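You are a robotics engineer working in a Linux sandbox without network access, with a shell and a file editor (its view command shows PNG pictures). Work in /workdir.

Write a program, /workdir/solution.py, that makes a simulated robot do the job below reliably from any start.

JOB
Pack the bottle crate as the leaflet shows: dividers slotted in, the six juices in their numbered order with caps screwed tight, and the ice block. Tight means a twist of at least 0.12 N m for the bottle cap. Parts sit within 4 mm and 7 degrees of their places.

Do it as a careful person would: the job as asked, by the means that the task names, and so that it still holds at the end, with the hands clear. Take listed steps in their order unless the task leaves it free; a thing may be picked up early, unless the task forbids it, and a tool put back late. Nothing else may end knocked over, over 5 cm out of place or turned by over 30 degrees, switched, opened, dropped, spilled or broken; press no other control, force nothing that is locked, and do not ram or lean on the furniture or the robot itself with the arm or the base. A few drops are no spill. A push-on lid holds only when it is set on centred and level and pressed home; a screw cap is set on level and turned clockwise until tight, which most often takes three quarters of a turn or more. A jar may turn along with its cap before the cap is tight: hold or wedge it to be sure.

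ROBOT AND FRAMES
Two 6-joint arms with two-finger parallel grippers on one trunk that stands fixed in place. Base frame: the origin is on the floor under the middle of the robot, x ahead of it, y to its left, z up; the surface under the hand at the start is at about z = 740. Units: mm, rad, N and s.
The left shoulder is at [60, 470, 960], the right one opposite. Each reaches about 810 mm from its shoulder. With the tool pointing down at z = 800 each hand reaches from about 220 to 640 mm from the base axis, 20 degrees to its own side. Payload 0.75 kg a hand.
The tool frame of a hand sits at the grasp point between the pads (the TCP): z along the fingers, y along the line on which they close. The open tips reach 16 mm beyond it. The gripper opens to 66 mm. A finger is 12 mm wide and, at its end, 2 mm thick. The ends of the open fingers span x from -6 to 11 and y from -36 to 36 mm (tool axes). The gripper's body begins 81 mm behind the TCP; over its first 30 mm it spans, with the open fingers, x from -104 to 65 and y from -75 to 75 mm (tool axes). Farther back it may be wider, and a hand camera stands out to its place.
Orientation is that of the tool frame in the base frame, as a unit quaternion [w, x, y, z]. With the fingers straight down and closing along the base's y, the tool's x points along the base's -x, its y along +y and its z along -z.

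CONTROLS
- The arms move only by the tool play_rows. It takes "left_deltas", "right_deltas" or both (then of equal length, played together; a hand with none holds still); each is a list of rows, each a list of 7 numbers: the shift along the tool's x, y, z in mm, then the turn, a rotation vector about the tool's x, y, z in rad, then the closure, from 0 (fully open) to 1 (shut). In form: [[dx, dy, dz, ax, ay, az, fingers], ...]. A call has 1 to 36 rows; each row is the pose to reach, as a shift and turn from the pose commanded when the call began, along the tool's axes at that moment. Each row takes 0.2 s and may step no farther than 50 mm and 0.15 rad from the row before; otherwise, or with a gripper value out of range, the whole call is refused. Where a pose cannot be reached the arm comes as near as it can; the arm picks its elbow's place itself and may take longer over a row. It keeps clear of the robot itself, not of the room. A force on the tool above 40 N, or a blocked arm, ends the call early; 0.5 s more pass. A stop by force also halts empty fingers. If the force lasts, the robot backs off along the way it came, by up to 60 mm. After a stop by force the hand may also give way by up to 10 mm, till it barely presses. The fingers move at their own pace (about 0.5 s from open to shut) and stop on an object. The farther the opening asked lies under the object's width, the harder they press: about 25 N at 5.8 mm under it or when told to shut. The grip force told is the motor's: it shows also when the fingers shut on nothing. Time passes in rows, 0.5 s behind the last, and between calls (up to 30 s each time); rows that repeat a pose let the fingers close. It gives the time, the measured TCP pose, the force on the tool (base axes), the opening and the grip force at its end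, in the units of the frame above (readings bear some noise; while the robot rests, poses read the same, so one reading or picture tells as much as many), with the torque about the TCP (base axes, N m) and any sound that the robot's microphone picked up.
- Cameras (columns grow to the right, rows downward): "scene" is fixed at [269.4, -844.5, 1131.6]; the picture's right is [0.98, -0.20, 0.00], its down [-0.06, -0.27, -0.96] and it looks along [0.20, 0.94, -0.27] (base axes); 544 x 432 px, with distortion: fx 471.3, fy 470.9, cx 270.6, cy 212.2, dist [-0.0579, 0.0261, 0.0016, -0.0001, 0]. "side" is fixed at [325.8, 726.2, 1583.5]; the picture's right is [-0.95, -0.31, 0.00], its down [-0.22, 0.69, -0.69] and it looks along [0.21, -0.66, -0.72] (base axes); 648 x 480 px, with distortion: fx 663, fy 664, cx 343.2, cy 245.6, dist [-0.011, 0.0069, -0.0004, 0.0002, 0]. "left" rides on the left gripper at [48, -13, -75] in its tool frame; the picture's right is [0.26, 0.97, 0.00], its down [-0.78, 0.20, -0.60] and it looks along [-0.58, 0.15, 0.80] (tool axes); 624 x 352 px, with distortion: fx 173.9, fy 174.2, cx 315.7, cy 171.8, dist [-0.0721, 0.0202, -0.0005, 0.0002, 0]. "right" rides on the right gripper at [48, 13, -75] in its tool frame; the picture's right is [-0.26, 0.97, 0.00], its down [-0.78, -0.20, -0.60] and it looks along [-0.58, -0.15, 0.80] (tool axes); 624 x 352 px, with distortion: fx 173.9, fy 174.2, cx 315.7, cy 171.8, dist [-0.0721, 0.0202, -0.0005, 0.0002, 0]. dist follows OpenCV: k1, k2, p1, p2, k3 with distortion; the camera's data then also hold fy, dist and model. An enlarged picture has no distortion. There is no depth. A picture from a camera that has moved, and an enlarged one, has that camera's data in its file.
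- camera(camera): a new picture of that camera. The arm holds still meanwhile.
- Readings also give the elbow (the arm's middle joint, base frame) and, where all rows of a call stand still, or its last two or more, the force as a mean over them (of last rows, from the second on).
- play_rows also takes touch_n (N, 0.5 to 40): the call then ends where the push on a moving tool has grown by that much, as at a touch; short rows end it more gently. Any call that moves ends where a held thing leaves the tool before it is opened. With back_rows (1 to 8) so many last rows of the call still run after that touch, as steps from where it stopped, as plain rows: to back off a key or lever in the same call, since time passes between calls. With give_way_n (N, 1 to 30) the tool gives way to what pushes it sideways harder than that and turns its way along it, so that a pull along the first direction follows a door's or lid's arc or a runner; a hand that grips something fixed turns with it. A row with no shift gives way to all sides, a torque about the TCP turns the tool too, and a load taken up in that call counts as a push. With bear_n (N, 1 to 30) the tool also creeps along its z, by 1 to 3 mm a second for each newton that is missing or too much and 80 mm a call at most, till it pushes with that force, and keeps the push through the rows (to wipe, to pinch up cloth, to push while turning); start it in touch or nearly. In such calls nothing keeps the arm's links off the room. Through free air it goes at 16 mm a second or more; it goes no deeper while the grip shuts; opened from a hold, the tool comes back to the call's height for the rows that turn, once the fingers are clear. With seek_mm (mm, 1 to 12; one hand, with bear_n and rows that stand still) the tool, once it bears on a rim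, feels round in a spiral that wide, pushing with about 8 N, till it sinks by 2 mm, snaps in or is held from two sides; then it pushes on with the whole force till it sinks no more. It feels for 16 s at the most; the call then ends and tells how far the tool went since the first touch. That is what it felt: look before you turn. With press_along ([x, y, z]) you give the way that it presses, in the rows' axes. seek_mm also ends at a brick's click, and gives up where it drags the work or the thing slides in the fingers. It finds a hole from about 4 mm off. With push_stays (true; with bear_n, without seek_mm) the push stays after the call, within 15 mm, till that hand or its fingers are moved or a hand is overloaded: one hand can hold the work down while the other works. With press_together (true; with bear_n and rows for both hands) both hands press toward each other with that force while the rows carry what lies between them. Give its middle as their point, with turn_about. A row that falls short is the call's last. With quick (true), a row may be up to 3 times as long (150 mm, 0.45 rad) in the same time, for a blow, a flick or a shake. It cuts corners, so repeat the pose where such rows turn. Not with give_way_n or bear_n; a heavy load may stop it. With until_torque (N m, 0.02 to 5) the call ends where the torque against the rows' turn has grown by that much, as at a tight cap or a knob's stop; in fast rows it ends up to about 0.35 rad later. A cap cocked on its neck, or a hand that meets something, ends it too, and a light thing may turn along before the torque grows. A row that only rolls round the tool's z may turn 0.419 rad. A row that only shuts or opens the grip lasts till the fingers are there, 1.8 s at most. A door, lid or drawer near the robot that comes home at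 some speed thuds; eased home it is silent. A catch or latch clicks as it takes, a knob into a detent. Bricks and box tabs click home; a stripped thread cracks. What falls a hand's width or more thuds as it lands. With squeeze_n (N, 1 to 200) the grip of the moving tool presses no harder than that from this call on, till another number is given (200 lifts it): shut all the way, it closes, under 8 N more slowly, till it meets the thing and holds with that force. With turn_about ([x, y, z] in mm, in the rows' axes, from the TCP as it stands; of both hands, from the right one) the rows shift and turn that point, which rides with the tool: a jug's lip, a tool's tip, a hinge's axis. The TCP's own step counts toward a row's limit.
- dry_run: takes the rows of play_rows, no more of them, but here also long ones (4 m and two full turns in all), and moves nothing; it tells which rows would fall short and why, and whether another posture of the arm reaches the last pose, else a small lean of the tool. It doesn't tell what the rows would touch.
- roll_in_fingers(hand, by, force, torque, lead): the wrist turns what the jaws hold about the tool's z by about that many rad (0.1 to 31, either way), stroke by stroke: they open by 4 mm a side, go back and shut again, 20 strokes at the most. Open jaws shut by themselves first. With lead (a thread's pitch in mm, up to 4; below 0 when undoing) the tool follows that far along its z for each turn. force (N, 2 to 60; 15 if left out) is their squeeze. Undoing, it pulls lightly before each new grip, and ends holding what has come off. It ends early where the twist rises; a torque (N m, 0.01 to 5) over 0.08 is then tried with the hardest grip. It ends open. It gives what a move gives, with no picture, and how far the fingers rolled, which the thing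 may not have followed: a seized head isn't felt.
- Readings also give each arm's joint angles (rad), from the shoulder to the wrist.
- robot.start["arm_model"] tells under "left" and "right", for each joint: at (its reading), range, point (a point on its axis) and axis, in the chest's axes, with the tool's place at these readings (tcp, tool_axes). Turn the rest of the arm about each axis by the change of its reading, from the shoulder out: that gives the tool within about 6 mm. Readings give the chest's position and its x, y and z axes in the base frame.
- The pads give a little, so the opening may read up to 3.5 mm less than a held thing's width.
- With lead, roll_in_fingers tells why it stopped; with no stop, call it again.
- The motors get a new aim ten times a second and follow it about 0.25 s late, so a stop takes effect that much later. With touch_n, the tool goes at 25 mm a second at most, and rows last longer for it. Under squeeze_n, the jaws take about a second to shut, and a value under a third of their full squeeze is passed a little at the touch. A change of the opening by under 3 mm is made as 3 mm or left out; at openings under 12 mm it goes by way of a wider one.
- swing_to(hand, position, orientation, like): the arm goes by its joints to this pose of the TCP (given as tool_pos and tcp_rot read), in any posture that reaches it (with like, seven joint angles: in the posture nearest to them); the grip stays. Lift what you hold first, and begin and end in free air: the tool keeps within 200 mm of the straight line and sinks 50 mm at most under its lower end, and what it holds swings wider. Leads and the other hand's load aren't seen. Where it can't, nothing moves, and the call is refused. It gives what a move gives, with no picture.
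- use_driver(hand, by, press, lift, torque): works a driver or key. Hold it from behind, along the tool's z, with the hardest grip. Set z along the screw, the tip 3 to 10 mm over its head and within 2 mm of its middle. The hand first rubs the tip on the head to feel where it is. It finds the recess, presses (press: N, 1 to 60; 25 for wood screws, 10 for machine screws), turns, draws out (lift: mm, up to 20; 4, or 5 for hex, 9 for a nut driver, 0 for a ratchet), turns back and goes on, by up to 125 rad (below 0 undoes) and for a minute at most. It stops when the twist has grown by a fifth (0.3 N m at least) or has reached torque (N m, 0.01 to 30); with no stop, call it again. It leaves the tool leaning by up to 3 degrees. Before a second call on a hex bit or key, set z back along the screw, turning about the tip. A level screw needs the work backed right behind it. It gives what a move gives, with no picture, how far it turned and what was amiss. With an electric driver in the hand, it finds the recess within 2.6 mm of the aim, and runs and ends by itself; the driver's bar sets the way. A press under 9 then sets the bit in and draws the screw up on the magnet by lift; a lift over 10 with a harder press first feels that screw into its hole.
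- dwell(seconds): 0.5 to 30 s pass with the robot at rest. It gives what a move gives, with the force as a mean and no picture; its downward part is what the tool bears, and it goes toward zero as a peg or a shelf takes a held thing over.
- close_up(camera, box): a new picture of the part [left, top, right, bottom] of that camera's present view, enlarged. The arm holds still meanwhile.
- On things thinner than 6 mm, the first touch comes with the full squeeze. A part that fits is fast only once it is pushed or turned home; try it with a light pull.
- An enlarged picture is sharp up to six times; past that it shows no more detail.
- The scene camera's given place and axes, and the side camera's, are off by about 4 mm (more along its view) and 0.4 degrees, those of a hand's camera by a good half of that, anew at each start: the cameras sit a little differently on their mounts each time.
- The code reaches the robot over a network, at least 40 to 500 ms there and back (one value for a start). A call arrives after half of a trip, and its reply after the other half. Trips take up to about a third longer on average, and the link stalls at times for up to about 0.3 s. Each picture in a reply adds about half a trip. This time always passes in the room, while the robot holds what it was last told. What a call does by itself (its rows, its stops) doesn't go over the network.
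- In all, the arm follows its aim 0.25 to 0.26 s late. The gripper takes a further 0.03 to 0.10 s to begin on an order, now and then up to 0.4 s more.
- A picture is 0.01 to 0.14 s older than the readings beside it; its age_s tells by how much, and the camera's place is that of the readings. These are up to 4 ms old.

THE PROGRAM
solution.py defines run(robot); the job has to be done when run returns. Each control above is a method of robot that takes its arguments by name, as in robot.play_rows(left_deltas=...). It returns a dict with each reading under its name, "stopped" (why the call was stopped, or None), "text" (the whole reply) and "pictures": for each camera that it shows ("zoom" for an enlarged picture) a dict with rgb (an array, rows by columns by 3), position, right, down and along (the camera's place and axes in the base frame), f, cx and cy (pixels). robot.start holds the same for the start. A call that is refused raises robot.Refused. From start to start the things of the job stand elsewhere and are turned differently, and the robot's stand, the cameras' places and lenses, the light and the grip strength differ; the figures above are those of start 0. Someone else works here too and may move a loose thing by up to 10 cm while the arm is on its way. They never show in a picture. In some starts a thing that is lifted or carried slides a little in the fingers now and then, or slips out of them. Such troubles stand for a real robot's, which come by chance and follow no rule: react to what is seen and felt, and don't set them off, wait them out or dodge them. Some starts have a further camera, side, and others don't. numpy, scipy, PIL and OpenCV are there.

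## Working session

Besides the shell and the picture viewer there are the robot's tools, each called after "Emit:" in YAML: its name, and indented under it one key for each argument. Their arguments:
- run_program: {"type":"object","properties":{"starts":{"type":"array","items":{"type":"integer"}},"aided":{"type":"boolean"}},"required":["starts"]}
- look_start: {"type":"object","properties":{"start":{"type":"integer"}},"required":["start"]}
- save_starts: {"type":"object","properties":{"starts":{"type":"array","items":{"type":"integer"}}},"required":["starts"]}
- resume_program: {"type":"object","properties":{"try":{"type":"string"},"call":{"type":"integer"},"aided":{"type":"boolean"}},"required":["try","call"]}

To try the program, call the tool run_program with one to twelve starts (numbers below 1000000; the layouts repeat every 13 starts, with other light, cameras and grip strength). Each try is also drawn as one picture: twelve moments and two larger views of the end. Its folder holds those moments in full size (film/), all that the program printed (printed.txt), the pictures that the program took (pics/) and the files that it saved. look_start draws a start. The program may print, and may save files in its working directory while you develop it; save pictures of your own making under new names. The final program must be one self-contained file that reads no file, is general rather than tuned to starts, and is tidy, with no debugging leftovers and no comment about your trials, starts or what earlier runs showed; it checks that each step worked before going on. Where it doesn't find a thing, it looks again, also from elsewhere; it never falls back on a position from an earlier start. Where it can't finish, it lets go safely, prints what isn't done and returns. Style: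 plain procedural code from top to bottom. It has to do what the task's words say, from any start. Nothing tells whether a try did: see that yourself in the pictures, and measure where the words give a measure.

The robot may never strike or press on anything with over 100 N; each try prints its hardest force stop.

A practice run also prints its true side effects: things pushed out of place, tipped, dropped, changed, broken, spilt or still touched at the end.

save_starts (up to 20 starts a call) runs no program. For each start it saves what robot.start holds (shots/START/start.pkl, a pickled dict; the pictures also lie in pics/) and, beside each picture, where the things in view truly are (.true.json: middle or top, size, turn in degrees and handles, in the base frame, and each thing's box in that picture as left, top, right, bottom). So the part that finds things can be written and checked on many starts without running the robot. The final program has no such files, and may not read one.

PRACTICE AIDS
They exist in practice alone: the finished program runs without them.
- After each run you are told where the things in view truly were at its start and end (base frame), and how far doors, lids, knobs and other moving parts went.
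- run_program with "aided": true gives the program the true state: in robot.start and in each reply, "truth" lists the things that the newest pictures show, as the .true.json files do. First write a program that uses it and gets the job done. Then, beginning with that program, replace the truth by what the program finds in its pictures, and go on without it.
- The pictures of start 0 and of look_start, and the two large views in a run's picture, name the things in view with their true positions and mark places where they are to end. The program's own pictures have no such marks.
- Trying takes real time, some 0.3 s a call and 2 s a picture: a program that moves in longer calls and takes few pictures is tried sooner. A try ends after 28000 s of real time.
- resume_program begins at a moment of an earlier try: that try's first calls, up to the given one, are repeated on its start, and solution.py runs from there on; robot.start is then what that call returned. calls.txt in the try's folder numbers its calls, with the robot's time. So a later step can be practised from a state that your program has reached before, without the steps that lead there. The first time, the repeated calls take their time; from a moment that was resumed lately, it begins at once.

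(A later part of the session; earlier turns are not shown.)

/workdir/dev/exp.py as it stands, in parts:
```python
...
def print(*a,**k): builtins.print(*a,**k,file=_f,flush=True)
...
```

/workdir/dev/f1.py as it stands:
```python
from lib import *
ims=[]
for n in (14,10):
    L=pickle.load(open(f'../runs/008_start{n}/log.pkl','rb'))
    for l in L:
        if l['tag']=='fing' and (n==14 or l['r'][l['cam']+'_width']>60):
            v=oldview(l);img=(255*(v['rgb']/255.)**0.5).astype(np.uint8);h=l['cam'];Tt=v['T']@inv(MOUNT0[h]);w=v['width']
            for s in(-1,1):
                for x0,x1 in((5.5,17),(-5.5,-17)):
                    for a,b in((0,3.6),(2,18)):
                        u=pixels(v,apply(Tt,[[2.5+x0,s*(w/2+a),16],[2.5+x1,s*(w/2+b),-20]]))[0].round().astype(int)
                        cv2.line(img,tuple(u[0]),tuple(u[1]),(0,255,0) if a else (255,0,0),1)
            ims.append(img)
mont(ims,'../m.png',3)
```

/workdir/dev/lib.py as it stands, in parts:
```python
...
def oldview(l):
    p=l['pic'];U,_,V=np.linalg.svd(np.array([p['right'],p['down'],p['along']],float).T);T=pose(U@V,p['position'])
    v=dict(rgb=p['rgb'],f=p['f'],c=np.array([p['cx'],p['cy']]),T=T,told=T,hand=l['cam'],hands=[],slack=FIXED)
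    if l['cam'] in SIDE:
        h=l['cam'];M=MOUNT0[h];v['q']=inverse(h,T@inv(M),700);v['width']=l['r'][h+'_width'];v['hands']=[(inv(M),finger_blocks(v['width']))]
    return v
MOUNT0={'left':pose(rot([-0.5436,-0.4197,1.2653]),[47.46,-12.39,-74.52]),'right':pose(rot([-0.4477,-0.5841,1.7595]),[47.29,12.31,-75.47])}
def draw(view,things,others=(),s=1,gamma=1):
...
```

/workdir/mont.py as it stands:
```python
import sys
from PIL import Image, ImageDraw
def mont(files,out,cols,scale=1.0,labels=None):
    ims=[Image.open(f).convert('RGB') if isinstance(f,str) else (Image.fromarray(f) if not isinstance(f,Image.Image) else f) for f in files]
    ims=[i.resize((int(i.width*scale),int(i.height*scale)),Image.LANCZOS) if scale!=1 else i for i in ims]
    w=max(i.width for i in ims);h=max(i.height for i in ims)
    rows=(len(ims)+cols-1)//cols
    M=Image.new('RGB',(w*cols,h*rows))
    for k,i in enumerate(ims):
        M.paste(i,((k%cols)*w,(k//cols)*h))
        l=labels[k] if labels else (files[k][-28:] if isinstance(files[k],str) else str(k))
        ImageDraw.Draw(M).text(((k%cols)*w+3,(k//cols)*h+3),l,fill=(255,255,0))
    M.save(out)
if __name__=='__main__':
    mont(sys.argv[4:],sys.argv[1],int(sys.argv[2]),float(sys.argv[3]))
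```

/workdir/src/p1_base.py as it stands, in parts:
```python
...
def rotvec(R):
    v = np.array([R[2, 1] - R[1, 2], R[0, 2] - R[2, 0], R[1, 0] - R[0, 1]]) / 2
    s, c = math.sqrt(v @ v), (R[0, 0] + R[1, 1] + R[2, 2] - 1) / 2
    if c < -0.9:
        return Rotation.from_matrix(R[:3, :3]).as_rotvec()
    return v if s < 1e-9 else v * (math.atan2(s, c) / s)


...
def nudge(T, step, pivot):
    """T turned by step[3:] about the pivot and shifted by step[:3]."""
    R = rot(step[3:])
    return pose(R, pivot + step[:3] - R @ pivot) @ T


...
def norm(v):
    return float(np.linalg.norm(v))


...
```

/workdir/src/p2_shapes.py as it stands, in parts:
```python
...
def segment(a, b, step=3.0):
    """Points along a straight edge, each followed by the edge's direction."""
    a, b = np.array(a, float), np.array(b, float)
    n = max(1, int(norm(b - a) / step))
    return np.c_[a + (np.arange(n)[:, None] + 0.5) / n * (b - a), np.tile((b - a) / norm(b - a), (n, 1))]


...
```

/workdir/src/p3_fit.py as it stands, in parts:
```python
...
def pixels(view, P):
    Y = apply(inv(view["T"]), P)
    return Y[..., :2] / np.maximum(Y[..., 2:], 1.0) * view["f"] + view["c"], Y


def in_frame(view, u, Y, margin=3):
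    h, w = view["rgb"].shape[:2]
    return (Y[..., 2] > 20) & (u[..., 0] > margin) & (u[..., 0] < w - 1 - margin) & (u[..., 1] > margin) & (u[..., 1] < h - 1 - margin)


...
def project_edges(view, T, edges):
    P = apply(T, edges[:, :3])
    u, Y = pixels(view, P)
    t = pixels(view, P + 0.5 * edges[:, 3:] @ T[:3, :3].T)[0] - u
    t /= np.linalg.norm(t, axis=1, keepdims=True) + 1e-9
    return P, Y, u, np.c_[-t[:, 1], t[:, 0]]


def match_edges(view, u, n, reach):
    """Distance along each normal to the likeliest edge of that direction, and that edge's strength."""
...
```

```bash
cd /workdir; cat dev/kin.py; cat truth.py; python3 truth.py | head -120; ls start0/pics; cat shots/0/pics/000_scene.true.json | head -c 1500
```

```text
import math, pickle
import numpy as np, cv2
from scipy.spatial.transform import Rotation
SIDE={'left':1.0,'right':-1.0}
UPPER,BEND,FORE,HAND=305.85,0.19595,300.0,199.7
QLO=np.array([-3.054,-1.815,0.035,-3.054,-1.832,-3.054]);QHI=np.array([3.054,1.221,3.106,3.054,2.199,3.054])
def rx(a): c,s=math.cos(a),math.sin(a); return np.array([[1,0,0],[0,c,-s],[0,s,c]])
def ry(a): c,s=math.cos(a),math.sin(a); return np.array([[c,0,s],[0,1,0],[-s,0,c]])
def rz(a): c,s=math.cos(a),math.sin(a); return np.array([[c,-s,0],[s,c,0],[0,0,1]])
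def pose(R=None,p=(0,0,0)):
    T=np.eye(4); T[:3,3]=p
    if R is not None: T[:3,:3]=R
    return T
def inv(T): return pose(T[:3,:3].T,-T[:3,:3].T@T[:3,3])
def expr(v): return cv2.Rodrigues(np.asarray(v,float))[0]
def logr(R): return Rotation.from_matrix(R).as_rotvec()
def shoulder(h): return np.array([60,470*SIDE[h],960.0])
def fk(h,q,full=False):
    s=-SIDE[h]
    R1=rz(s*q[0]); e=shoulder(h)+R1@ry(q[1]+BEND)@[0,0,UPPER]
    R3=R1@ry(q[1]+q[2]); w=e+R3[:,2]*FORE
    R=R3@rz(s*q[3])@ry(q[4])@rz(s*q[5])
    T=pose(R,w+R[:,2]*HAND)
    return (T,e,w) if full else T
def ik(h,T,near=None):
    s=-SIDE[h]
    d=T[:3,3]-T[:3,2]*HAND-shoulder(h); r=math.hypot(d[0],d[1]); L=math.hypot(r,d[2])
    if L>UPPER+FORE-0.01 or L<120: return None
    az=math.atan2(d[1],d[0])
    b=math.acos((L*L-UPPER**2-FORE**2)/(2*UPPER*FORE))
    u=math.atan2(r,d[2])-math.atan2(FORE*math.sin(b),UPPER+FORE*math.cos(b))
    M=(rz(az)@ry(u+b)).T@T[:3,:3]
    p=math.acos(max(-1,min(1,M[2,2]))); a=math.atan2(M[1,2],M[0,2]); c=math.atan2(M[2,1],-M[2,0])
    wrap=lambda x:(x+math.pi)%(2*math.pi)-math.pi
    out=[np.array([s*az,u-BEND,b+BEND,s*a,p,s*c]),np.array([s*az,u-BEND,b+BEND,s*wrap(a+math.pi),-p,s*wrap(c+math.pi)])]
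    out=[q for q in out if (q>=QLO).all() and (q<=QHI).all()]
    if not out: return None
    return out[0] if near is None else min(out,key=lambda q:np.abs(q-near).sum())
def read_q(r,h): return np.delete(np.array(r[h+'_joint angles'],float),2)
def read_T(r,h):
    w,x,y,z=r[h+'_tcp_rot']; return pose(Rotation.from_quat([x,y,z,w]).as_matrix(),r[h+'_tool_pos'])
def quat(T): x,y,z,w=Rotation.from_matrix(T[:3,:3]).as_quat(); return [w,x,y,z]
def cam_T(p): 
    U,_,V=np.linalg.svd(np.array([p['right'],p['down'],p['along']],float).T); return pose(U@V,p['position'])
def tool(p,az=0.0,lean=0.0,roll=0.0):
    return pose(rz(az)@ry(math.pi-lean)@rz(roll),p)
if __name__=='__main__':
    np.set_printoptions(precision=3,suppress=True)
    for n in range(0,20,3):
        s=pickle.load(open(f'/workdir/shots/{n}/start.pkl','rb'))
        for h in SIDE:
            q=read_q(s,h); T=read_T(s,h); D=inv(T)@fk(h,q)
            C=inv(T)@cam_T(s['pictures'][h])
            print(n,h,D[:3,3],logr(D[:3,:3]),ik(h,T)-q, C[:3,3],logr(C[:3,:3]),s['pictures'][h]['f'],s['pictures'][h]['cx'])
import json,glob
def truth(n):
    T={}
    for f in sorted(glob.glob(f'/workdir/shots/{n}/pics/*.true.json')):
        for t in json.load(open(f))['things']:
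            T[(t['name'],tuple(t['centre']))]=t
    return list(T.values())
if __name__=='__main__':
  for n in range(14):
    T=truth(n)
    print('---',n)
    by={}
    for t in T: by.setdefault(t['name'],[]).append(t)
    for k,v in by.items():
        print(' ',k,v[0]['size'],v[0]['foot_top_z'],' '.join('(%d,%d%s)'%(t['centre'][0],t['centre'][1],'' if 'cap' in k or 'juice' in k else ',%d'%t['yaw']) for t in v))
--- 0
  bottle crate [212.0, 124.0, 66.0] [740.0, 806.0] (534,115,-81)
  long divider [163.0, 4.0, 58.0] [746.0, 804.0] (673,-109,-97)
  short divider [107.0, 4.0, 58.0] [746.0, 804.0] (601,-100,-97) (637,-104,-97)
  ice block [100.0, 22.0, 88.0] [740.0, 828.0] (375,202,69)
  juice bottle [48.0, 48.0, 128.0] [740.0, 868.0] (460,304) (659,149) (662,376) (623,304) (303,249) (552,287)
  bottle cap [33.0, 33.0, 16.0] [740.0, 756.0] (452,-168) (372,-19) (361,62) (678,-262) (536,-217)
--- 1
  bottle crate [212.0, 124.0, 66.0] [740.0, 806.0] (387,-65,174)
  long divider [163.0, 4.0, 58.0] [746.0, 804.0] (654,-289,-98)
  short divider [107.0, 4.0, 58.0] [746.0, 804.0] (583,-279,-98) (618,-284,-98)
  ice block [100.0, 22.0, 88.0] [740.0, 828.0] (581,-64,-1)
  juice bottle [48.0, 48.0, 128.0] [740.0, 868.0] (609,224) (645,-149) (418,129) (639,42) (592,143) (331,217)
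  bottle cap [33.0, 33.0, 16.0] [740.0, 756.0] (522,-211) (458,-228) (516,-295) (539,22) (277,-227)
--- 2
  bottle crate [212.0, 124.0, 66.0] [740.0, 806.0] (536,-14,-95)
  long divider [163.0, 4.0, 58.0] [746.0, 804.0] (697,-311,-85)
  short divider [107.0, 4.0, 58.0] [746.0, 804.0] (626,-318,-85) (662,-314,-85)
  ice block [100.0, 22.0, 88.0] [740.0, 828.0] (643,-13,93)
  juice bottle [48.0, 48.0, 128.0] [740.0, 868.0] (398,60) (452,237) (272,223) (670,170) (550,174) (667,91)
  bottle cap [33.0, 33.0, 16.0] [740.0, 756.0] (507,-185) (339,-266) (423,-181) (315,-148) (362,-77)
--- 3
  bottle crate [212.0, 124.0, 66.0] [740.0, 806.0] (539,-22,-89)
  long divider [163.0, 4.0, 58.0] [746.0, 804.0] (663,-258,-99)
  short divider [107.0, 4.0, 58.0] [746.0, 804.0] (592,-247,-99) (628,-253,-99)
  ice block [100.0, 22.0, 88.0] [740.0, 828.0] (644,-52,-93)
  juice bottle [48.0, 48.0, 128.0] [740.0, 868.0] (680,184) (376,173) (583,214) (472,156) (400,64) (385,281)
  bottle cap [33.0, 33.0, 16.0] [740.0, 756.0] (273,-57) (410,-287) (370,-225) (320,21) (431,-54)
--- 4
  bottle crate [212.0, 124.0, 66.0] [740.0, 806.0] (571,6,-173)
  long divider [163.0, 4.0, 58.0] [746.0, 804.0] (679,-211,-78)
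  short divider [107.0, 4.0, 58.0] [746.0, 804.0] (609,-227,-78) (644,-219,-78)
  ice block [100.0, 22.0, 88.0] [740.0, 828.0] (506,-176,104)
  juice bottle [48.0, 48.0, 128.0] [740.0, 868.0] (588,250) (319,339) (314,214) (608,326) (689,284) (466,273)
  bottle cap [33.0, 33.0, 16.0] [740.0, 756.0] (678,142) (341,-198) (387,-73) (410,169) (499,157)
--- 5
  bottle crate [212.0, 124.0, 66.0] [740.0, 806.0] (522,42,-92)
  long divider [163.0, 4.0, 58.0] [746.0, 804.0] (661,-187,-89)
  short divider [107.0, 4.0, 58.0] [746.0, 804.0] (589,-188,-89) (625,-187,-89)
  ice block [100.0, 22.0, 88.0] [740.0, 828.0] (672,-39,173)
  juice bottle [48.0, 48.0, 128.0] [740.0, 868.0] (720,348) (569,281) (367,150) (475,275) (401,50) (375,235)
  bottle cap [33.0, 33.0, 16.0] [740.0, 756.0] (515,-135) (528,-197) (330,19) (249,-192) (464,-258)
--- 6
  bottle crate [212.0, 124.0, 66.0] [740.0, 806.0] (514,-11,-97)
  long divider [163.0, 4.0, 58.0] [746.0, 804.0] (617,-205,-84)
  short divider [107.0, 4.0, 58.0] [746.0, 804.0] (545,-212,-84) (581,-209,-84)
  ice block [100.0, 22.0, 88.0] [740.0, 828.0] (690,-344,-163)
  juice bottle [48.0, 48.0, 128.0] [740.0, 868.0] (550,184) (335,71) (335,151) (447,189) (614,271) (633,181)
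  bottle cap [33.0, 33.0, 16.0] [740.0, 756.0] (408,-103) (352,-30) (325,-213) (640,74) (461,-304)
--- 7
  bottle crate [212.0, 124.0, 66.0] [740.0, 806.0] (530,160,-90)
  long divider [163.0, 4.0, 58.0] [746.0, 804.0] (649,-65,-64)
  short divider [107.0, 4.0, 58.0] [746.0, 804.0] (584,-97,-64) (617,-81,-64)
  ice block [100.0, 22.0, 88.0] [740.0, 828.0] (675,262,79)
  juice bottle [48.0, 48.0, 128.0] [740.0, 868.0] (536,340) (532,437) (349,129) (330,439) (639,106) (353,261)
  bottle cap [33.0, 33.0, 16.0] [740.0, 756.0] (466,14) (370,-206) (655,-231) (421,171) (372,62)
--- 8
  bottle crate [212.0, 124.0, 66.0] [740.0, 806.0] (517,-5,-95)
  long divider [163.0, 4.0, 58.0] [746.0, 804.0] (602,-311,-73)
  short divider [107.0, 4.0, 58.0] [746.0, 804.0] (533,-333,-73) (568,-322,-73)
  ice block [100.0, 22.0, 88.0] [740.0, 828.0] (510,-173,-16)
  juice bottle [48.0, 48.0, 128.0] [740.0, 868.0] (478,196) (341,181) (347,81) (607,187) (391,261) (682,242)
  bottle cap [33.0, 33.0, 16.0] [740.0, 756.0] (278,-189) (432,-279) (439,-357) (626,39) (636,-114)
--- 9
  bottle crate [212.0, 124.0, 66.0] [740.0, 806.0] (516,124,-84)
  long divider [163.0, 4.0, 58.0] [746.0, 804.0] (662,-64,-85)
  short divider [107.0, 4.0, 58.0] [746.0, 804.0] (590,-71,-85) (626,-68,-85)
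  ice block [100.0, 22.0, 88.0] [740.0, 828.0] (655,164,-77)
  juice bottle [48.0, 48.0, 128.0] [740.0, 868.0] (539,344) (635,352) (716,426) (608,439) (441,314) (271,260)
  bottle cap [33.0, 33.0, 16.0] [740.0, 756.0] (342,178) (237,-40) (319,60) (514,-162) (386,90)
--- 10
  bottle crate [212.0, 124.0, 66.0] [740.0, 806.0] (573,170,178)
  long divider [163.0, 4.0, 58.0] [746.0, 804.0] (594,-175,-105)
  short divider [107.0, 4.0, 58.0] [746.0, 804.0] (524,-157,-105) (559,-166,-105)
  ice block [100.0, 22.0, 88.0] [740.0, 828.0] (775,401,27)
  juice bottle [48.0, 48.0, 128.0] [740.0, 868.0] (391,215) (413,89) (468,8) (357,342) (540,349) (673,306)
  bottle cap [33.0, 33.0, 16.0] [740.0, 756.0] (295,125) (623,-55) (378,-62) (358,152) (386,29)
--- 11
  bottle crate [212.0, 124.0, 66.0] [740.0, 806.0] (492,-92,91)
  long divider [163.0, 4.0, 58.0] [746.0, 804.0] (645,-322,-98)
  short divider [107.0, 4.0, 58.0] [746.0, 804.0] (574,-312,-98) (610,-317,-98)
  ice block [100.0, 22.0, 88.0] [740.0, 828.0] (631,-48,-159)
  juice bottle [48.0, 48.0, 128.0] [740.0, 868.0] (618,152) (375,93) (653,34) (681,238) (458,97) (515,253)
  bottle cap [33.0, 33.0, 16.0] [740.0, 756.0] (343,-288) (649,-113) (491,-248) (388,-398) (499,-336)
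--- 12
  bottle crate [212.0, 124.0, 66.0] [740.0, 806.0] (447,55,17)
  long divider [163.0, 4.0, 58.0] [746.0, 804.0] (612,-299,-77)
  short divider [107.0, 4.0, 58.0] [746.0, 804.0] (542,-315,-77) (577,-307,-77)
  ice block [100.0, 22.0, 88.0] [740.0, 828.0] (663,-64,8)
  juice bottle [48.0, 48.0, 128.0] [740.0, 868.0] (532,300) (622,112) (328,243) (672,204) (589,215) (462,204)
  bottle cap [33.0, 33.0, 16.0] [740.0, 756.0] (599,-152) (659,-133) (473,-73) (487,-185) (364,-304)
--- 13
  bottle crate [212.0, 124.0, 66.0] [740.0, 806.0] (534,115,-81)
  long divider [163.0, 4.0, 58.0] [746.0, 804.0] (673,-109,-97)
  short divider [107.0, 4.0, 58.0] [746.0, 804.0] (601,-100,-97) (637,-104,-97)
  ice block [100.0, 22.0, 88.0] [740.0, 828.0] (375,202,69)
  juice bottle [48.0, 48.0, 128.0] [740.0, 868.0] (460,304) (659,149) (662,376) (623,304) (303,249) (552,287)
  bottle cap [33.0, 33.0, 16.0] [740.0, 756.0] (452,-168) (372,-19) (361,62) (678,-262) (536,-217)
000_left.json
000_left.png
000_right.json
000_right.png
000_scene.json
000_scene.png
000_side.json
000_side.png
{"time_s": 0.0, "things": [{"name": "bottle crate", "centre": [534.0, 115.0, 773.0], "size": [212.0, 124.0, 66.0], "yaw": -81.0, "tilt": 0, "foot_top_z": [740.0, 806.0], "box": [255, 214, 344, 278]}, {"name": "long divider", "centre": [673.0, -109.0, 775.0], "size": [163.0, 4.0, 58.0], "yaw": -97.0, "tilt": 0, "foot_top_z": [746.0, 804.0], "box": [383, 248, 417, 311]}, {"name": "short divider", "centre": [601.0, -100.0, 775.0], "size": [107.0, 4.0, 58.0], "yaw": -97.0, "tilt": 0, "foot_top_z": [746.0, 804.0], "box": [352, 254, 371, 305]}, {"name": "short divider", "centre": [637.0, -104.0, 775.0], "size": [107.0, 4.0, 58.0], "yaw": -97.0, "tilt": 0, "foot_top_z": [746.0, 804.0], "box": [369, 254, 391, 304]}, {"name":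 "ice block", "centre": [375.0, 202.0, 784.0], "size": [100.0, 22.0, 88.0], "yaw": 69.0, "tilt": 0, "foot_top_z": [740.0, 828.0], "box": [211, 207, 231, 255]}, {"name": "juice bottle", "centre": [460.0, 304.0, 804.0], "size": [48.0, 48.0, 128.0], "yaw": -113.0, "tilt": 0, "foot_top_z": [740.0, 868.0], "box": [240, 184, 260, 236]}, {"name": "juice bottle", "centre": [659.0, 149.0, 804.0], "size": [48.0, 48.0, 128.0], "yaw": -120.0, "tilt": 0, "foot_top_z": [740.0, 868.0], "box": [333, 195, 355, 251]}, {"name": "juice bottle", "centre": [662.0, 376.0, 804.0], "size": [48.0, 48.0, 128.0], "yaw": 92.0, "tilt": 0, "foot_top_z": [740.0, 868.0], "box": [312, 176, 326, 222]}, {"name": "juice bottle", "centre": [623.0, 304.0, 804.0], "size": [48.0, 48.0, 128.0], "yaw": -6.
```

View /workdir/start0/pics/000_side.png

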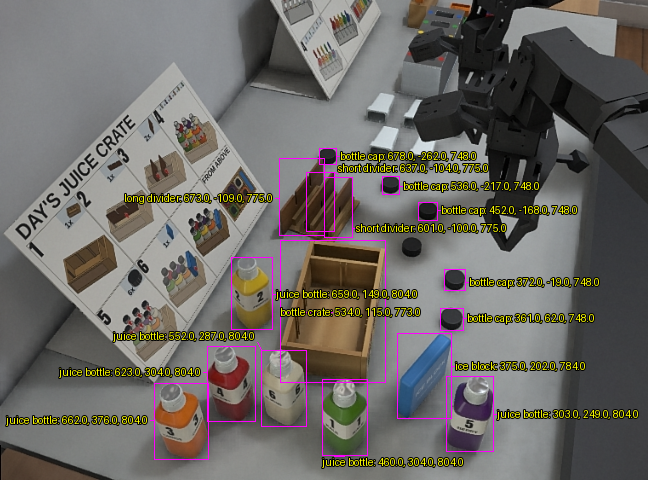

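```bash
cd /workdir/dev; cat > v1.py <<'E'
from lib import *
n=int(sys.argv[1])
L=pickle.load(open(f'../runs/008_start{n}/log.pkl','rb'))
mont([l['pic']['rgb'] for l in L if l['tag']=='survey' or l['cam']=='scene'],'../m.png',3,0.8)
E
python3 v1.py 10; cat vis0.py | head -120; python3 - <<'E'
import pickle,numpy as np
np.set_printoptions(precision=2,suppress=True)
for n in range(20):
    s=pickle.load(open(f'/workdir/shots/{n}/start.pkl','rb'));p=s['pictures']['scene'];print(n,p['position'],p['along'],p['f'],p['rgb'].shape,list(s['pictures']),s['pictures']['left']['f'],s['pictures']['left']['rgb'].shape,s['chest position'])
E
```

```text
from kin import *
def apply(T,P): return P@T[:3,:3].T+T[:3,3]
def pix(p,Y):
    x=Y[...,:2]/np.maximum(Y[...,2:],1e-3)
    if 'dist' in p:
        k=p['dist']; r2=np.minimum((x**2).sum(-1,keepdims=True),8); x=x*(1+k[0]*r2+k[1]*r2*r2)
    return x*p['f']+[p['cx'],p['cy']]
def sample(segs,step):
    P=[];D=[];I=[]
    for i,(a,b) in enumerate(segs):
        a=np.array(a,float);b=np.array(b,float);L=np.linalg.norm(b-a);n=max(1,int(L/step))
        P.append(a+(np.arange(n)[:,None]+.5)/n*(b-a));D.append(np.tile((b-a)/L,(n,1)));I.append(np.full(n,i))
    return np.vstack(P),np.vstack(D),np.concatenate(I)
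def hidden(P,eye,boxes,m=0.3):
    d=eye-P; d=np.where(np.abs(d)<1e-9,1e-9,d); out=np.zeros(len(P),bool)
    for lo,hi in boxes:
        a=(np.array(lo)+m-P)/d;b=(np.array(hi)-m-P)/d
        t0=np.minimum(a,b).max(1);t1=np.maximum(a,b).min(1)
        out|=(t1>np.maximum(t0,0))&(t0<1)
    return out
def prep(p):
    if 'L' not in p:
        L=np.log(cv2.GaussianBlur(p['rgb'].astype(np.float32),(0,0),0.8)+25)
        p['L']=L; p['gx']=cv2.Sobel(L,cv2.CV_32F,1,0)/8; p['gy']=cv2.Sobel(L,cv2.CV_32F,0,1)/8
    return p
def look(img,U): return cv2.remap(img,U[...,0].astype(np.float32),U[...,1].astype(np.float32),cv2.INTER_LINEAR,borderValue=0)
def match(p,u,n,reach):
    s=np.arange(-reach,reach+.01,0.5); U=u[:,None]+s[None,:,None]*n[:,None]
    gx=look(p['gx'],U);gy=look(p['gy'],U)
    a=np.linalg.norm(gx*n[:,None,:1]+gy*n[:,None,1:],axis=2); b=np.linalg.norm(gy*n[:,None,:1]-gx*n[:,None,1:],axis=2)
    g=np.maximum(a-b,0)
    pk=np.zeros_like(g,bool); pk[:,1:-1]=(a[:,1:-1]>=a[:,:-2])&(a[:,1:-1]>a[:,2:])
    sc=np.where(pk,np.minimum(g,0.06+0.1*g),0)*np.exp(-0.5*(s/(0.7*reach))**2)
    j=np.clip(sc.argmax(1),1,len(s)-2); i=np.arange(len(u))
    den=a[i,j-1]-2*a[i,j]+a[i,j+1]
    off=np.clip(0.5*(a[i,j-1]-a[i,j+1])/np.minimum(den,-1e-9),-1,1)
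    return s[j]+0.5*off,np.where(pk[i,j],g[i,j],0)
def project(p,T,P,D):
    Y=apply(T,P);u=pix(p,Y);t=pix(p,Y+0.5*D@T[:3,:3].T)-u;t/=np.linalg.norm(t,axis=1,keepdims=True)+1e-9
    H,W=p['rgb'].shape[:2]
    ok=(Y[:,2]>20)&(u[:,0]>3)&(u[:,0]<W-4)&(u[:,1]>3)&(u[:,1]<H-4)
    return Y,u,np.c_[-t[:,1],t[:,0]],ok
def fit(p,T,P,D,boxes,reaches=(12,12,8,8,5,5,3,3,2,2)):
    prep(p)
    for reach in reaches:
        Y,u,n,ok=project(p,T,P,D); ok&=~hidden(P,inv(T)[:3,3],boxes)
        idx=np.flatnonzero(ok);Y,u,n=Y[ok],u[ok],n[ok]
        e,g=match(p,u,n,reach); c=Y.mean(0)
        G=np.c_[n,-(n*Y[:,:2]).sum(1)/Y[:,2]]*p['f']/Y[:,2:]
        J=np.c_[G,np.cross(Y-c,G)]; w0=np.clip((g-0.008)/0.02,0,1); x=np.zeros(6)
        for k in range(6):
            r=e-J@x; w=w0/(1+(r/(reach*(0.5 if k<2 else 0.2)))**2)**2
            x=np.linalg.solve((J.T*w)@J+np.diag([.02]*3+[300]*3),(J.T*w)@e)
        T=pose(None,c+x[:3])@pose(expr(x[3:]))@pose(None,-c)@T
    r=e-J@x
    return T,dict(score=(w0*(np.abs(r)<1)).mean(),idx=idx,r=r,w=w,G=G,u=u,n=n)
def coarse(p,T,P,D,boxes,rng=70):
    prep(p);H,W=p['rgb'].shape[:2];k=4
    maps=[]
    for a in np.arange(8)*math.pi/8:
        g=np.linalg.norm(p['gx']*math.cos(a)+p['gy']*math.sin(a),axis=2)-np.linalg.norm(p['gy']*math.cos(a)-p['gx']*math.sin(a),axis=2)
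        g=cv2.dilate(np.clip(g,0,0.06),np.ones((5,5)));maps.append(np.pad(cv2.GaussianBlur(g,(0,0),2)[::k,::k],rng//k+1))
    best=[];m=rng//k;c=apply(T,P).mean(0)
    for a in np.radians([-6,-4,-2,0,2,4,6]):
      for sc in (0.96,1,1.04):
        Ta=pose(None,c*(sc-1))@pose(expr(a*c/np.linalg.norm(c)))@T
        Y,u,n,ok=project(p,Ta,P,D);ok&=~hidden(P,inv(Ta)[:3,3],boxes)
        b=np.round(np.arctan2(n[:,1],n[:,0])/(math.pi/8)).astype(int)%8;S=np.zeros((2*m+1,2*m+1))
        for (x,y),i in zip(np.round(u[ok]/k).astype(int),b[ok]): S+=maps[i][y+1:y+2*m+2,x+1:x+2*m+2]
        y,x=np.unravel_index(S.argmax(),S.shape)
        u0=pix(p,c);u1=u0+k*np.array([x-m,y-m]);v=np.append((u1-[p['cx'],p['cy']])/p['f'],1)
        best.append((S.max()/ok.sum(),pose(expr(np.cross(c/np.linalg.norm(c),v/np.linalg.norm(v))))@Ta))
    return [b[1] for b in sorted(best,key=lambda b:-b[0])]
def draw(p,T,P,D,boxes,img=None,col=(0,255,0),s=1):
    if img is None: img=cv2.resize(p['rgb'],None,fx=s,fy=s,interpolation=cv2.INTER_CUBIC)
    Y,u,n,ok=project(p,T,P,D);ok&=~hidden(P,inv(T)[:3,3],boxes)
    for x,y in ((u[ok]+.5)*s-.5).round().astype(int): img[y,x]=col
    return img
def crate_model(px0=67,px1=72):
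    S=[];N=[]
    def add(n,a,b): S.append((a,b));N.append(n)
    for s in(-1,1):
        add('topy',(-104,62*s,66),(104,62*s,66));add('topyi',(-96,54*s,66),(96,54*s,66))
        add('topx%d'%s,(106*s,-60,66),(106*s,60,66));add('topxi%d'%s,(98*s,-52,66),(98*s,52,66))
        add('boty',(-104,62*s,0),(104,62*s,0));add('botx%d'%s,(106*s,-60,0),(106*s,60,0))
        for t in(-1,1): add('vert',(106*s,62*t,2),(106*s,62*t,64))
    add('p0',(px0,-52,66),(px0,52,66));add('p1',(px1,-52,66),(px1,52,66))
    B=[((-106,-62,0),(106,-54,66)),((-106,54,0),(106,62,66)),((-106,-62,0),(-98,62,66)),((98,-62,0),(106,62,66)),((px0,-62,0),(px1,62,66)),((-106,-62,0),(106,62,6))]
    return S,N,B
0 [ 269.4 -844.5 1131.6] [ 0.2   0.94 -0.27] 471.3 (432, 544, 3) ['scene', 'right', 'left', 'side'] 173.9 (352, 624, 3) [0.0, -0.0, 960.1]
1 [ 238.1 -836.2 1200.2] [ 0.24  0.88 -0.4 ] 463.9 (432, 544, 3) ['scene', 'right', 'left', 'side'] 173.9 (352, 624, 3) [0.2, -0.1, 960.1]
2 [ 237.6 -939.4 1070.8] [ 0.23  0.95 -0.21] 416.9 (432, 544, 3) ['scene', 'right', 'left', 'side'] 173.9 (352, 624, 3) [0.1, 0.0, 960.2]
3 [ 308.8 -821.9 1214.1] [ 0.15  0.9  -0.4 ] 465.2 (432, 544, 3) ['scene', 'right', 'left', 'side'] 173.9 (352, 624, 3) [-0.2, -0.1, 959.9]
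4 [ 178.7 -763.  1274.8] [ 0.28  0.85 -0.44] 442.8 (432, 544, 3) ['scene', 'right', 'left', 'side'] 173.9 (352, 624, 3) [-0.1, -0.1, 960.2]
5 [ 293.5 -777.9 1112.9] [ 0.2   0.94 -0.29] 499.7 (432, 544, 3) ['scene', 'right', 'left', 'side'] 173.9 (352, 624, 3) [-0.2, 0.0, 959.9]
6 [   34.1 -1148.6  1333.7] [ 0.35  0.86 -0.36] 545.9 (432, 544, 3) ['scene', 'right', 'left', 'side'] 173.9 (352, 624, 3) [0.2, 0.1, 959.9]
7 [  59.8 -666.3 1290.9] [ 0.5   0.72 -0.48] 545.4 (432, 544, 3) ['scene', 'right', 'left', 'side'] 173.9 (352, 624, 3) [0.1, -0.0, 960.1]
8 [  53.1 1062.  1350.1] [ 0.35 -0.86 -0.37] 545.9 (432, 544, 3) ['scene', 'right', 'left', 'side'] 173.9 (352, 624, 3) [-0.1, -0.1, 960.0]
9 [ 222.3 -741.6 1066.7] [ 0.29  0.94 -0.21] 545.9 (432, 544, 3) ['scene', 'right', 'left', 'side'] 173.9 (352, 624, 3) [-0.1, 0.2, 960.0]
10 [ 324.8 -711.8 1138.8] [ 0.23  0.93 -0.3 ] 545.9 (432, 544, 3) ['scene', 'right', 'left', 'side'] 173.9 (352, 624, 3) [0.0, 0.0, 959.9]
11 [ 311.7 -872.2 1156.3] [ 0.22  0.9  -0.37] 468.2 (432, 544, 3) ['scene', 'right', 'left', 'side'] 173.9 (352, 624, 3) [0.1, -0.1, 960.0]
12 [  213.8 -1112.4  1400.3] [ 0.21  0.87 -0.45] 545.9 (432, 544, 3) ['scene', 'right', 'left', 'side'] 173.9 (352, 624, 3) [-0.2, -0.1, 959.9]
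13 [ -91.  1129.2 1449.2] [ 0.41 -0.81 -0.42] 545.9 (432, 544, 3) ['scene', 'right', 'left', 'side'] 173.9 (352, 624, 3) [-0.1, -0.1, 960.1]
14 [   99.6 -1208.6  1153.5] [ 0.29  0.93 -0.22] 545.9 (432, 544, 3) ['scene', 'right', 'left', 'side'] 173.9 (352, 624, 3) [0.0, -0.0, 959.9]
15 [ 139.9 -843.1 1289.1] [ 0.34  0.82 -0.45] 447.4 (432, 544, 3) ['scene', 'right', 'left', 'side'] 173.9 (352, 624, 3) [-0.1, 0.1, 960.2]
16 [  76.2 -759.3 1172.7] [ 0.45  0.82 -0.35] 459.5 (432, 544, 3) ['scene', 'right', 'left', 'side'] 173.9 (352, 624, 3) [0.2, -0.2, 960.0]
17 [  50.   729.6 1202.9] [ 0.44 -0.79 -0.42] 401.0 (432, 544, 3) ['scene', 'right', 'left', 'side'] 173.9 (352, 624, 3) [-0.0, -0.2, 959.7]
18 [  54.3 -660.9 1205.6] [ 0.52  0.73 -0.45] 545.9 (432, 544, 3) ['scene', 'right', 'left', 'side'] 173.9 (352, 624, 3) [-0.0, -0.0, 959.9]
19 [  -63.7 -1105.   1411.1] [ 0.42  0.81 -0.4 ] 545.9 (432, 544, 3) ['scene', 'right', 'left', 'side'] 173.9 (352, 624, 3) [0.1, 0.1, 960.1]
```

View /workdir/m.png

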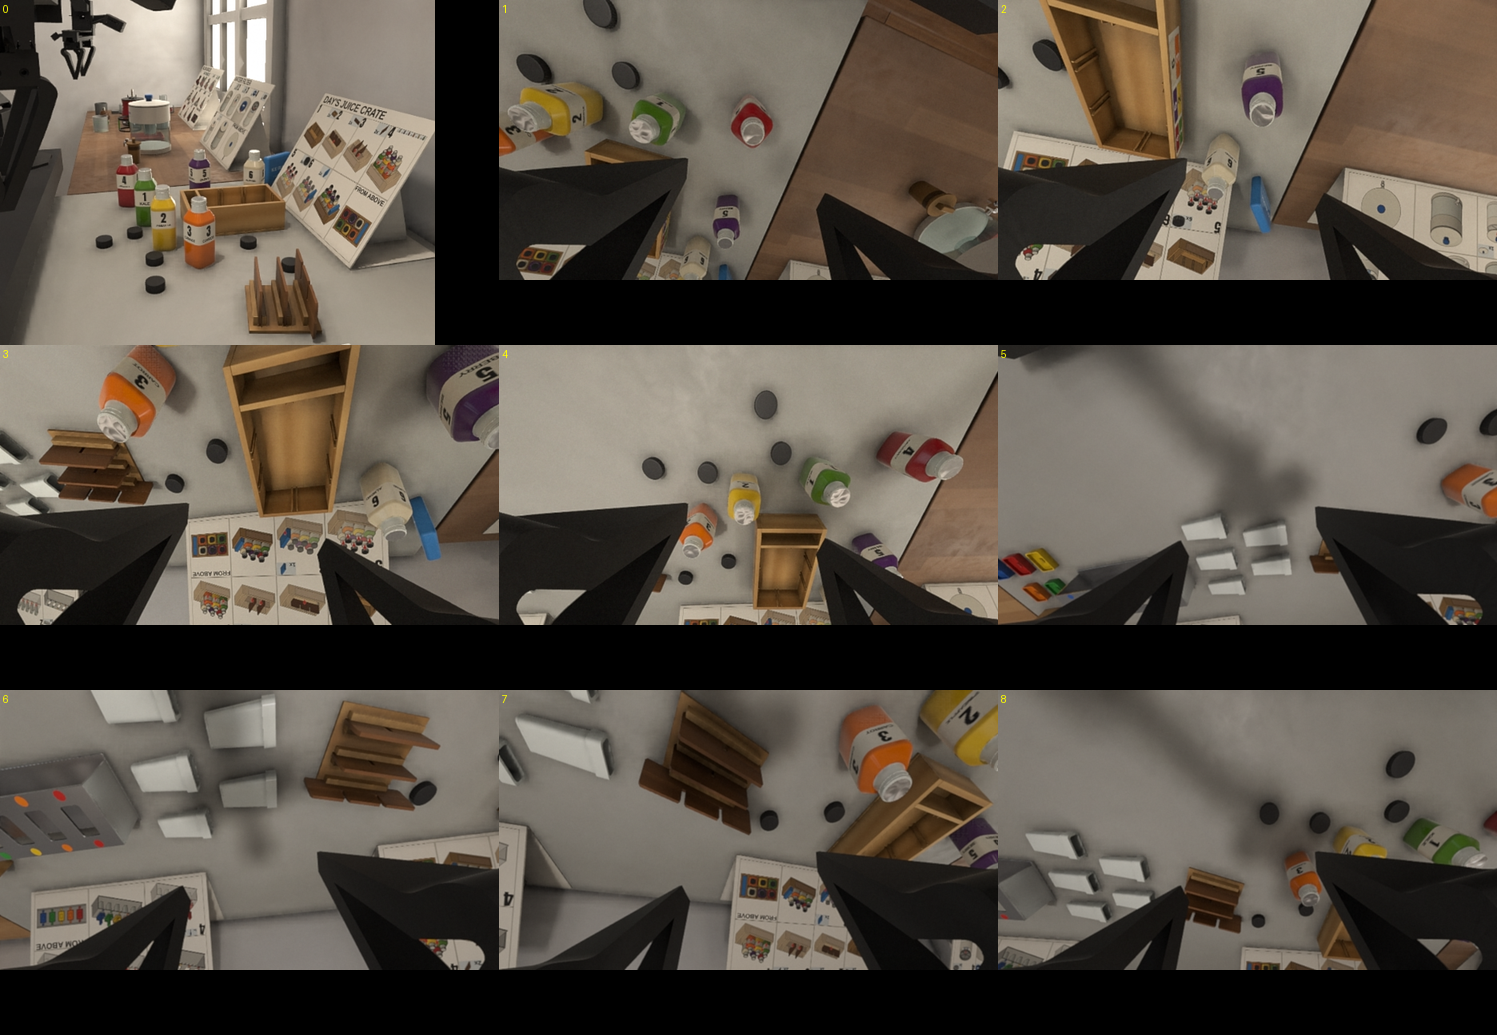

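```bash
cd /workdir/dev; python3 f1.py
```

```text
(no output)
```

View /workdir/m.png

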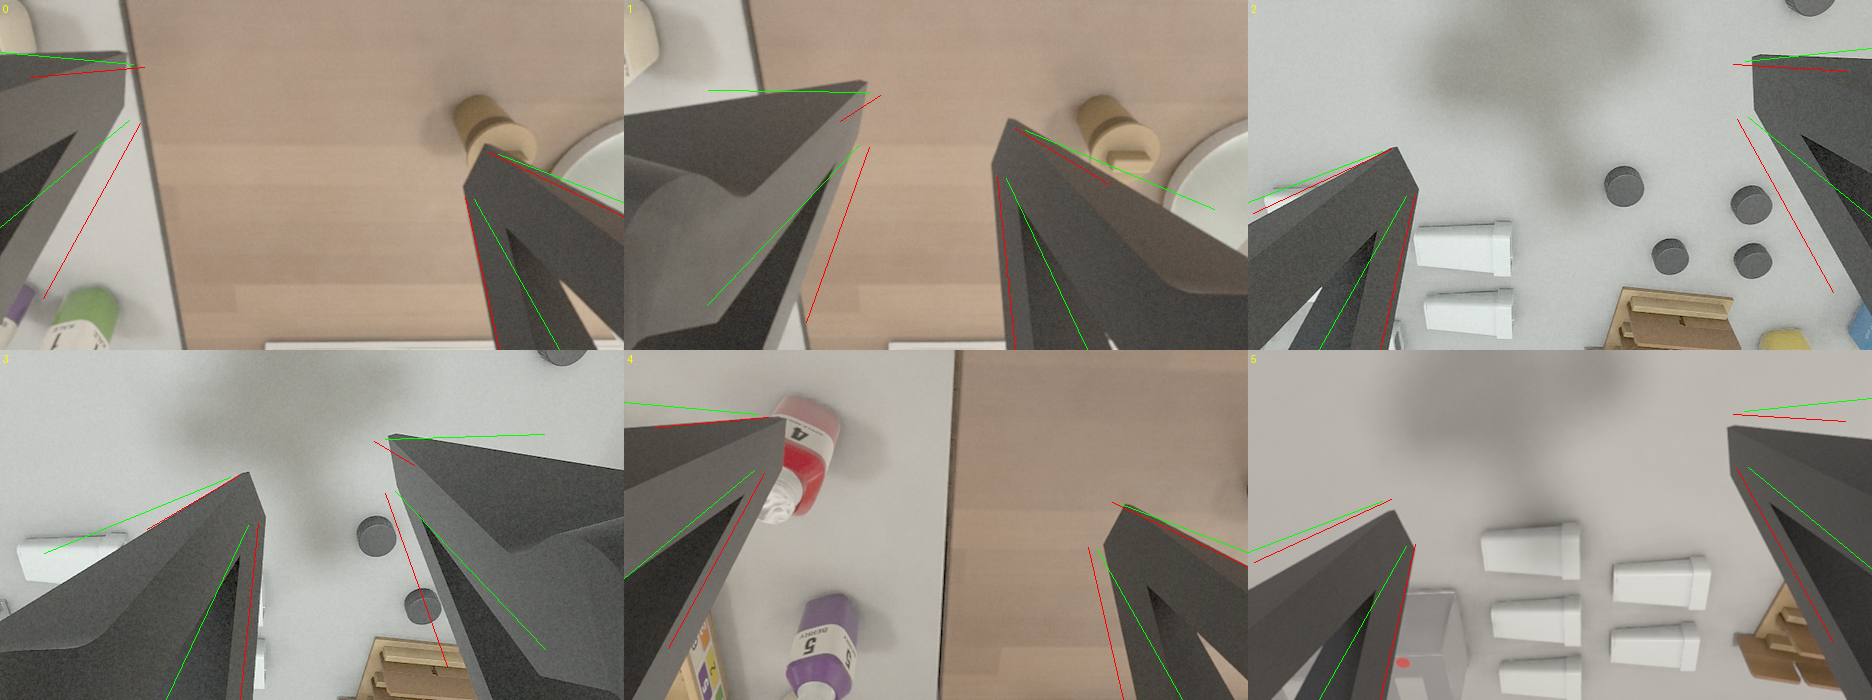

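```bash
cd /workdir/dev; cat > f2.py <<'E'
from lib import *
from scipy.optimize import least_squares
V=[]
for n in (7,8,9,10,11,12,14,15,16,17,18,19):
    for l in pickle.load(open(f'../runs/008_start{n}/log.pkl','rb')):
        if l['tag']=='fing' and l['r'][l['cam']+'_width']>60:
            v=oldview(l);v['T']=MOUNT0[l['cam']].copy();v['hands']=[];v['n']=n;V.append(v)
def lines(p):
    xf,xn,y,fx,fy,nx,ny=p
    out=[]
    for s in(-1,1):
        F=np.array([xf,s*y,16]);N=np.array([xn,s*y,16])
        df=np.array([fx,s*fy,-1]);dn=np.array([nx,s*ny,-1])
        out+=[(F+3*df,F+22*df),(F+0.15*(N-F),N+0.1*(F-N)),(N+1*dn,N+22*dn)]
    return out
p=np.array([-3,8,33.3,-0.3,0.1,0.3,0.1])
def model(p): 
    S=[segment(a,b,0.4 if i%3==1 else 0.7) for i,(a,b) in enumerate(lines(p))]
    return np.vstack(S),np.concatenate([np.full(len(s),i) for i,s in enumerate(S)])
for it in range(4):
    E,I=model(p);D=[]
    for v in V:
        v['T']=MOUNT0[v['hand']].copy();v['slack']=(3,3,3,.005,.005,.005)
        th=dict(name='f',kind='fingers',T=np.eye(4),slack=FIXED,edges=E)
        fit([v],[th],reaches=(40,30,20,14,10,6,4,3) if it else (40,30,20,14,12,10,10,8))
        P,Y,u,nn=project_edges(v,np.eye(4),E);ok=in_frame(v,u,Y);e,g=match_edges(v,u,nn,8 if it<2 else 3);ok&=g>0.03
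        D.append(((u+e[:,None]*nn)[ok],I[ok]));v['score']=th['score']
    def res(x):
        r=[]
        for k,(v,(u,i)) in enumerate(zip(V,D)):
            s=x[7+6*k:13+6*k];w=dict(v,T=nudge(MOUNT0[v['hand']],s,MOUNT0[v['hand']][:3,3]))
            ab=pixels(w,np.array(lines(x[:7])))[0];t=ab[:,1]-ab[:,0];t/=np.linalg.norm(t,axis=1,keepdims=True)
            d=u-ab[i,0];r+=[(d[:,0]*t[i,1]-d[:,1]*t[i,0])*0.5,s/np.array([2,2,2,.005,.005,.005])]
        return np.concatenate(r)
    x0=np.concatenate([p]+[np.r_[v['T'][:3,3]-MOUNT0[v['hand']][:3,3],rotvec(v['T'][:3,:3]@MOUNT0[v['hand']][:3,:3].T)] for v in V])
    s=least_squares(res,x0,loss='soft_l1',f_scale=0.7,max_nfev=12,x_scale='jac');p=s.x[:7]
    print(p.round(3).tolist(),np.sqrt(np.mean(s.fun**2)),np.mean([v['score'] for v in V]))
X=s.x[7:].reshape(-1,6)
for v,x in zip(V,X): print(v['n'],v['hand'],x[:3],np.degrees(x[3:]),round(v['score'],2))
print(X[::2].mean(0),X[1::2].mean(0),X.std(0))
E,I=model(p);mont([draw(v,[dict(name='f',kind='fingers',T=np.eye(4),edges=E)],gamma=.5) for v in V[6:8]],'../m.png',2)
E
time python3 f2.py
```

```text
[-1.868, 8.512, 33.244, -0.333, 0.086, 0.155, 0.635] 0.28721321860674953 0.8306669344504675
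[-1.87, 8.566, 33.253, -0.321, 0.08, 0.197, 0.453] 0.20927092657193522 0.9857825214664141
[-1.878, 8.551, 33.259, -0.322, 0.08, 0.194, 0.467] 0.17691189802596993 0.9921823168794314
[-1.879, 8.553, 33.259, -0.322, 0.08, 0.193, 0.468] 0.1758152280109812 0.9921328872442245
7 left [-0.64  0.65  0.73] [-0.03  0.03 -0.06] 1.0
7 right [-0.14  3.65  1.37] [-0.16 -0.    0.1 ] 1.0
8 left [-0.21  0.97  1.  ] [ 0.07  0.04 -0.23] 0.95
8 right [ 2.55 -1.54 -0.39] [-0.04 -0.03  0.11] 1.0
9 left [ 0.68  1.02 -3.47] [-0.12 -0.01 -0.04] 1.0
9 right [-1.89 -0.5   0.76] [-0.23 -0.03  0.13] 1.0
10 left [ 0.2  -2.72 -1.7 ] [ 0.27  0.06 -0.18] 1.0
10 right [ 3.21  1.   -1.8 ] [-0.16 -0.03  0.15] 1.0
11 left [-1.61 -0.05  0.56] [ 0.05 -0.12 -0.26] 0.99
11 right [-0.73  0.29 -1.17] [-0.06 -0.06  0.11] 0.94
12 left [-1.22 -1.46  2.99] [-0.   -0.02 -0.04] 1.0
12 right [-2.91 -0.97  2.45] [-0.27  0.02  0.2 ] 0.99
14 left [-2.26  2.39  1.49] [-0.01  0.01 -0.18] 0.99
14 right [-1.07 -2.29  1.82] [-0.04  0.    0.27] 1.0
15 left [ 2.27 -0.6  -1.34] [ 0.19  0.01 -0.24] 1.0
15 right [0.36 0.7  0.83] [-0.16  0.08  0.32] 1.0
16 left [ 2.95 -0.9  -3.21] [ 0.2  -0.01 -0.37] 1.0
16 right [ 1.81 -0.07 -0.81] [-0.13  0.06  0.31] 0.98
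17 left [ 2.59  0.37 -3.18] [-0.01 -0.03 -0.2 ] 1.0
17 right [ 0.08 -2.39  0.99] [-0.05  0.01  0.17] 0.99
18 left [-1.77  1.62 -1.78] [ 0.01 -0.02 -0.28] 1.0
18 right [ 1.01 -0.14 -2.22] [-0.16 -0.05  0.26] 1.0
19 left [0.32 1.63 1.08] [-0.08  0.04 -0.09] 1.0
19 right [-0.64 -0.46  2.27] [0.02 0.05 0.08] 0.99
[ 0.11  0.24 -0.57  0.   -0.   -0.  ] [ 0.14 -0.23  0.34 -0.    0.    0.  ] [1.69 1.5  1.86 0.   0.   0.  ]
real	0m19.341s
user	0m22.830s
sys	0m1.375s
```

View /workdir/m.png

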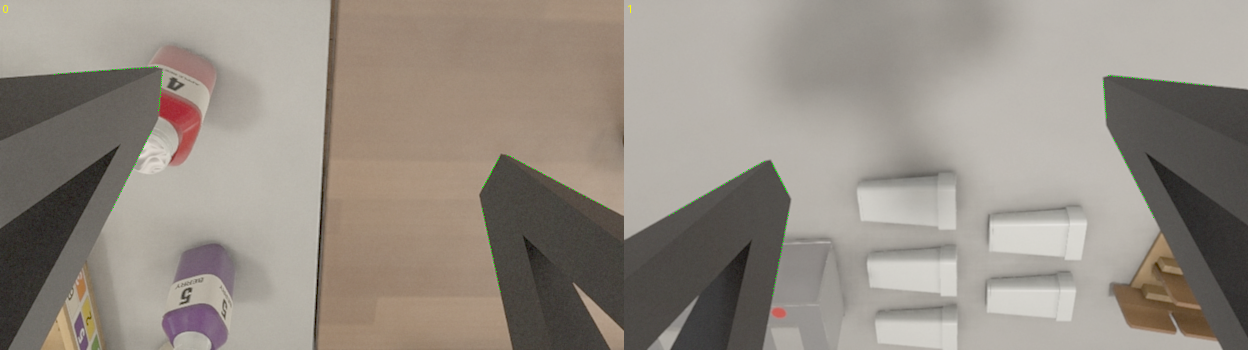

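```bash
cd /workdir/dev; python3 - <<'E'
s=open('f2.py').read()
s=s.replace("def lines(p):\n    xf,xn,y,fx,fy,nx,ny=p","def lines(p,hand='left'):\n    xf,xn,y,fx,fx2,nx,nx2=p;fy=ny=0.08")
s=s.replace("df=np.array([fx,s*fy,-1]);dn=np.array([nx,s*ny,-1])","c=s*SIDE[hand]<0;df=np.array([fx if c else fx2,s*fy,-1]);dn=np.array([nx if c else nx2,s*ny,-1])")
s=s.replace("p=np.array([-3,8,33.3,-0.3,0.1,0.3,0.1])","p=np.array([-1.9,8.5,33.3,-0.32,-0.32,0.3,0.3])")
s=s.replace("def model(p): ","def model(p,hand): ").replace("enumerate(lines(p))","enumerate(lines(p,hand))").replace("    E,I=model(p);D=[]\n    for v in V:\n","    D=[]\n    for v in V:\n        E,I=model(p,v['hand'])\n").replace("lines(x[:7])","lines(x[:7],v['hand'])")
s=s[:s.index("E,I=model(p);mont")].replace("for v,x in zip(V,X): print","for v,x in list(zip(V,X))[:4]: print").replace("print(X[::2].mean(0),X[1::2].mean(0),X.std(0))","X[:,3:]/=DEG;print(X[::2].mean(0),X[1::2].mean(0),X.std(0))")
open('f2.py','w').write(s)
E
python3 f2.py
```

```text
[-1.912, 8.464, 33.245, -0.316, -0.324, 0.331, 0.289] 0.30596025399684307 0.9185672029852867
[-1.949, 8.434, 33.262, -0.316, -0.324, 0.331, 0.289] 0.2697899423158904 0.9850741773843765
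[-1.949, 8.431, 33.267, -0.317, -0.324, 0.331, 0.289] 0.2178617179463591 0.9849732592701912
[-1.949, 8.431, 33.267, -0.317, -0.324, 0.331, 0.289] 0.2176718355043459 0.9848690231641134
7 left [-0.62  0.64  0.76] [-0.05  0.   -0.02] 0.99
7 right [-0.32  3.82  1.31] [-0.13  0.05  0.2 ] 0.99
8 left [-0.24  1.03  0.94] [ 0.07  0.04 -0.15] 0.94
8 right [ 2.14 -1.51 -0.68] [-0.01  0.18  0.07] 0.99
[ 0.08  0.24 -0.58  0.03 -0.01 -0.14] [ 0.14 -0.22  0.35 -0.1  -0.03  0.14] [1.39 1.56 1.96 0.11 0.21 0.18]
```

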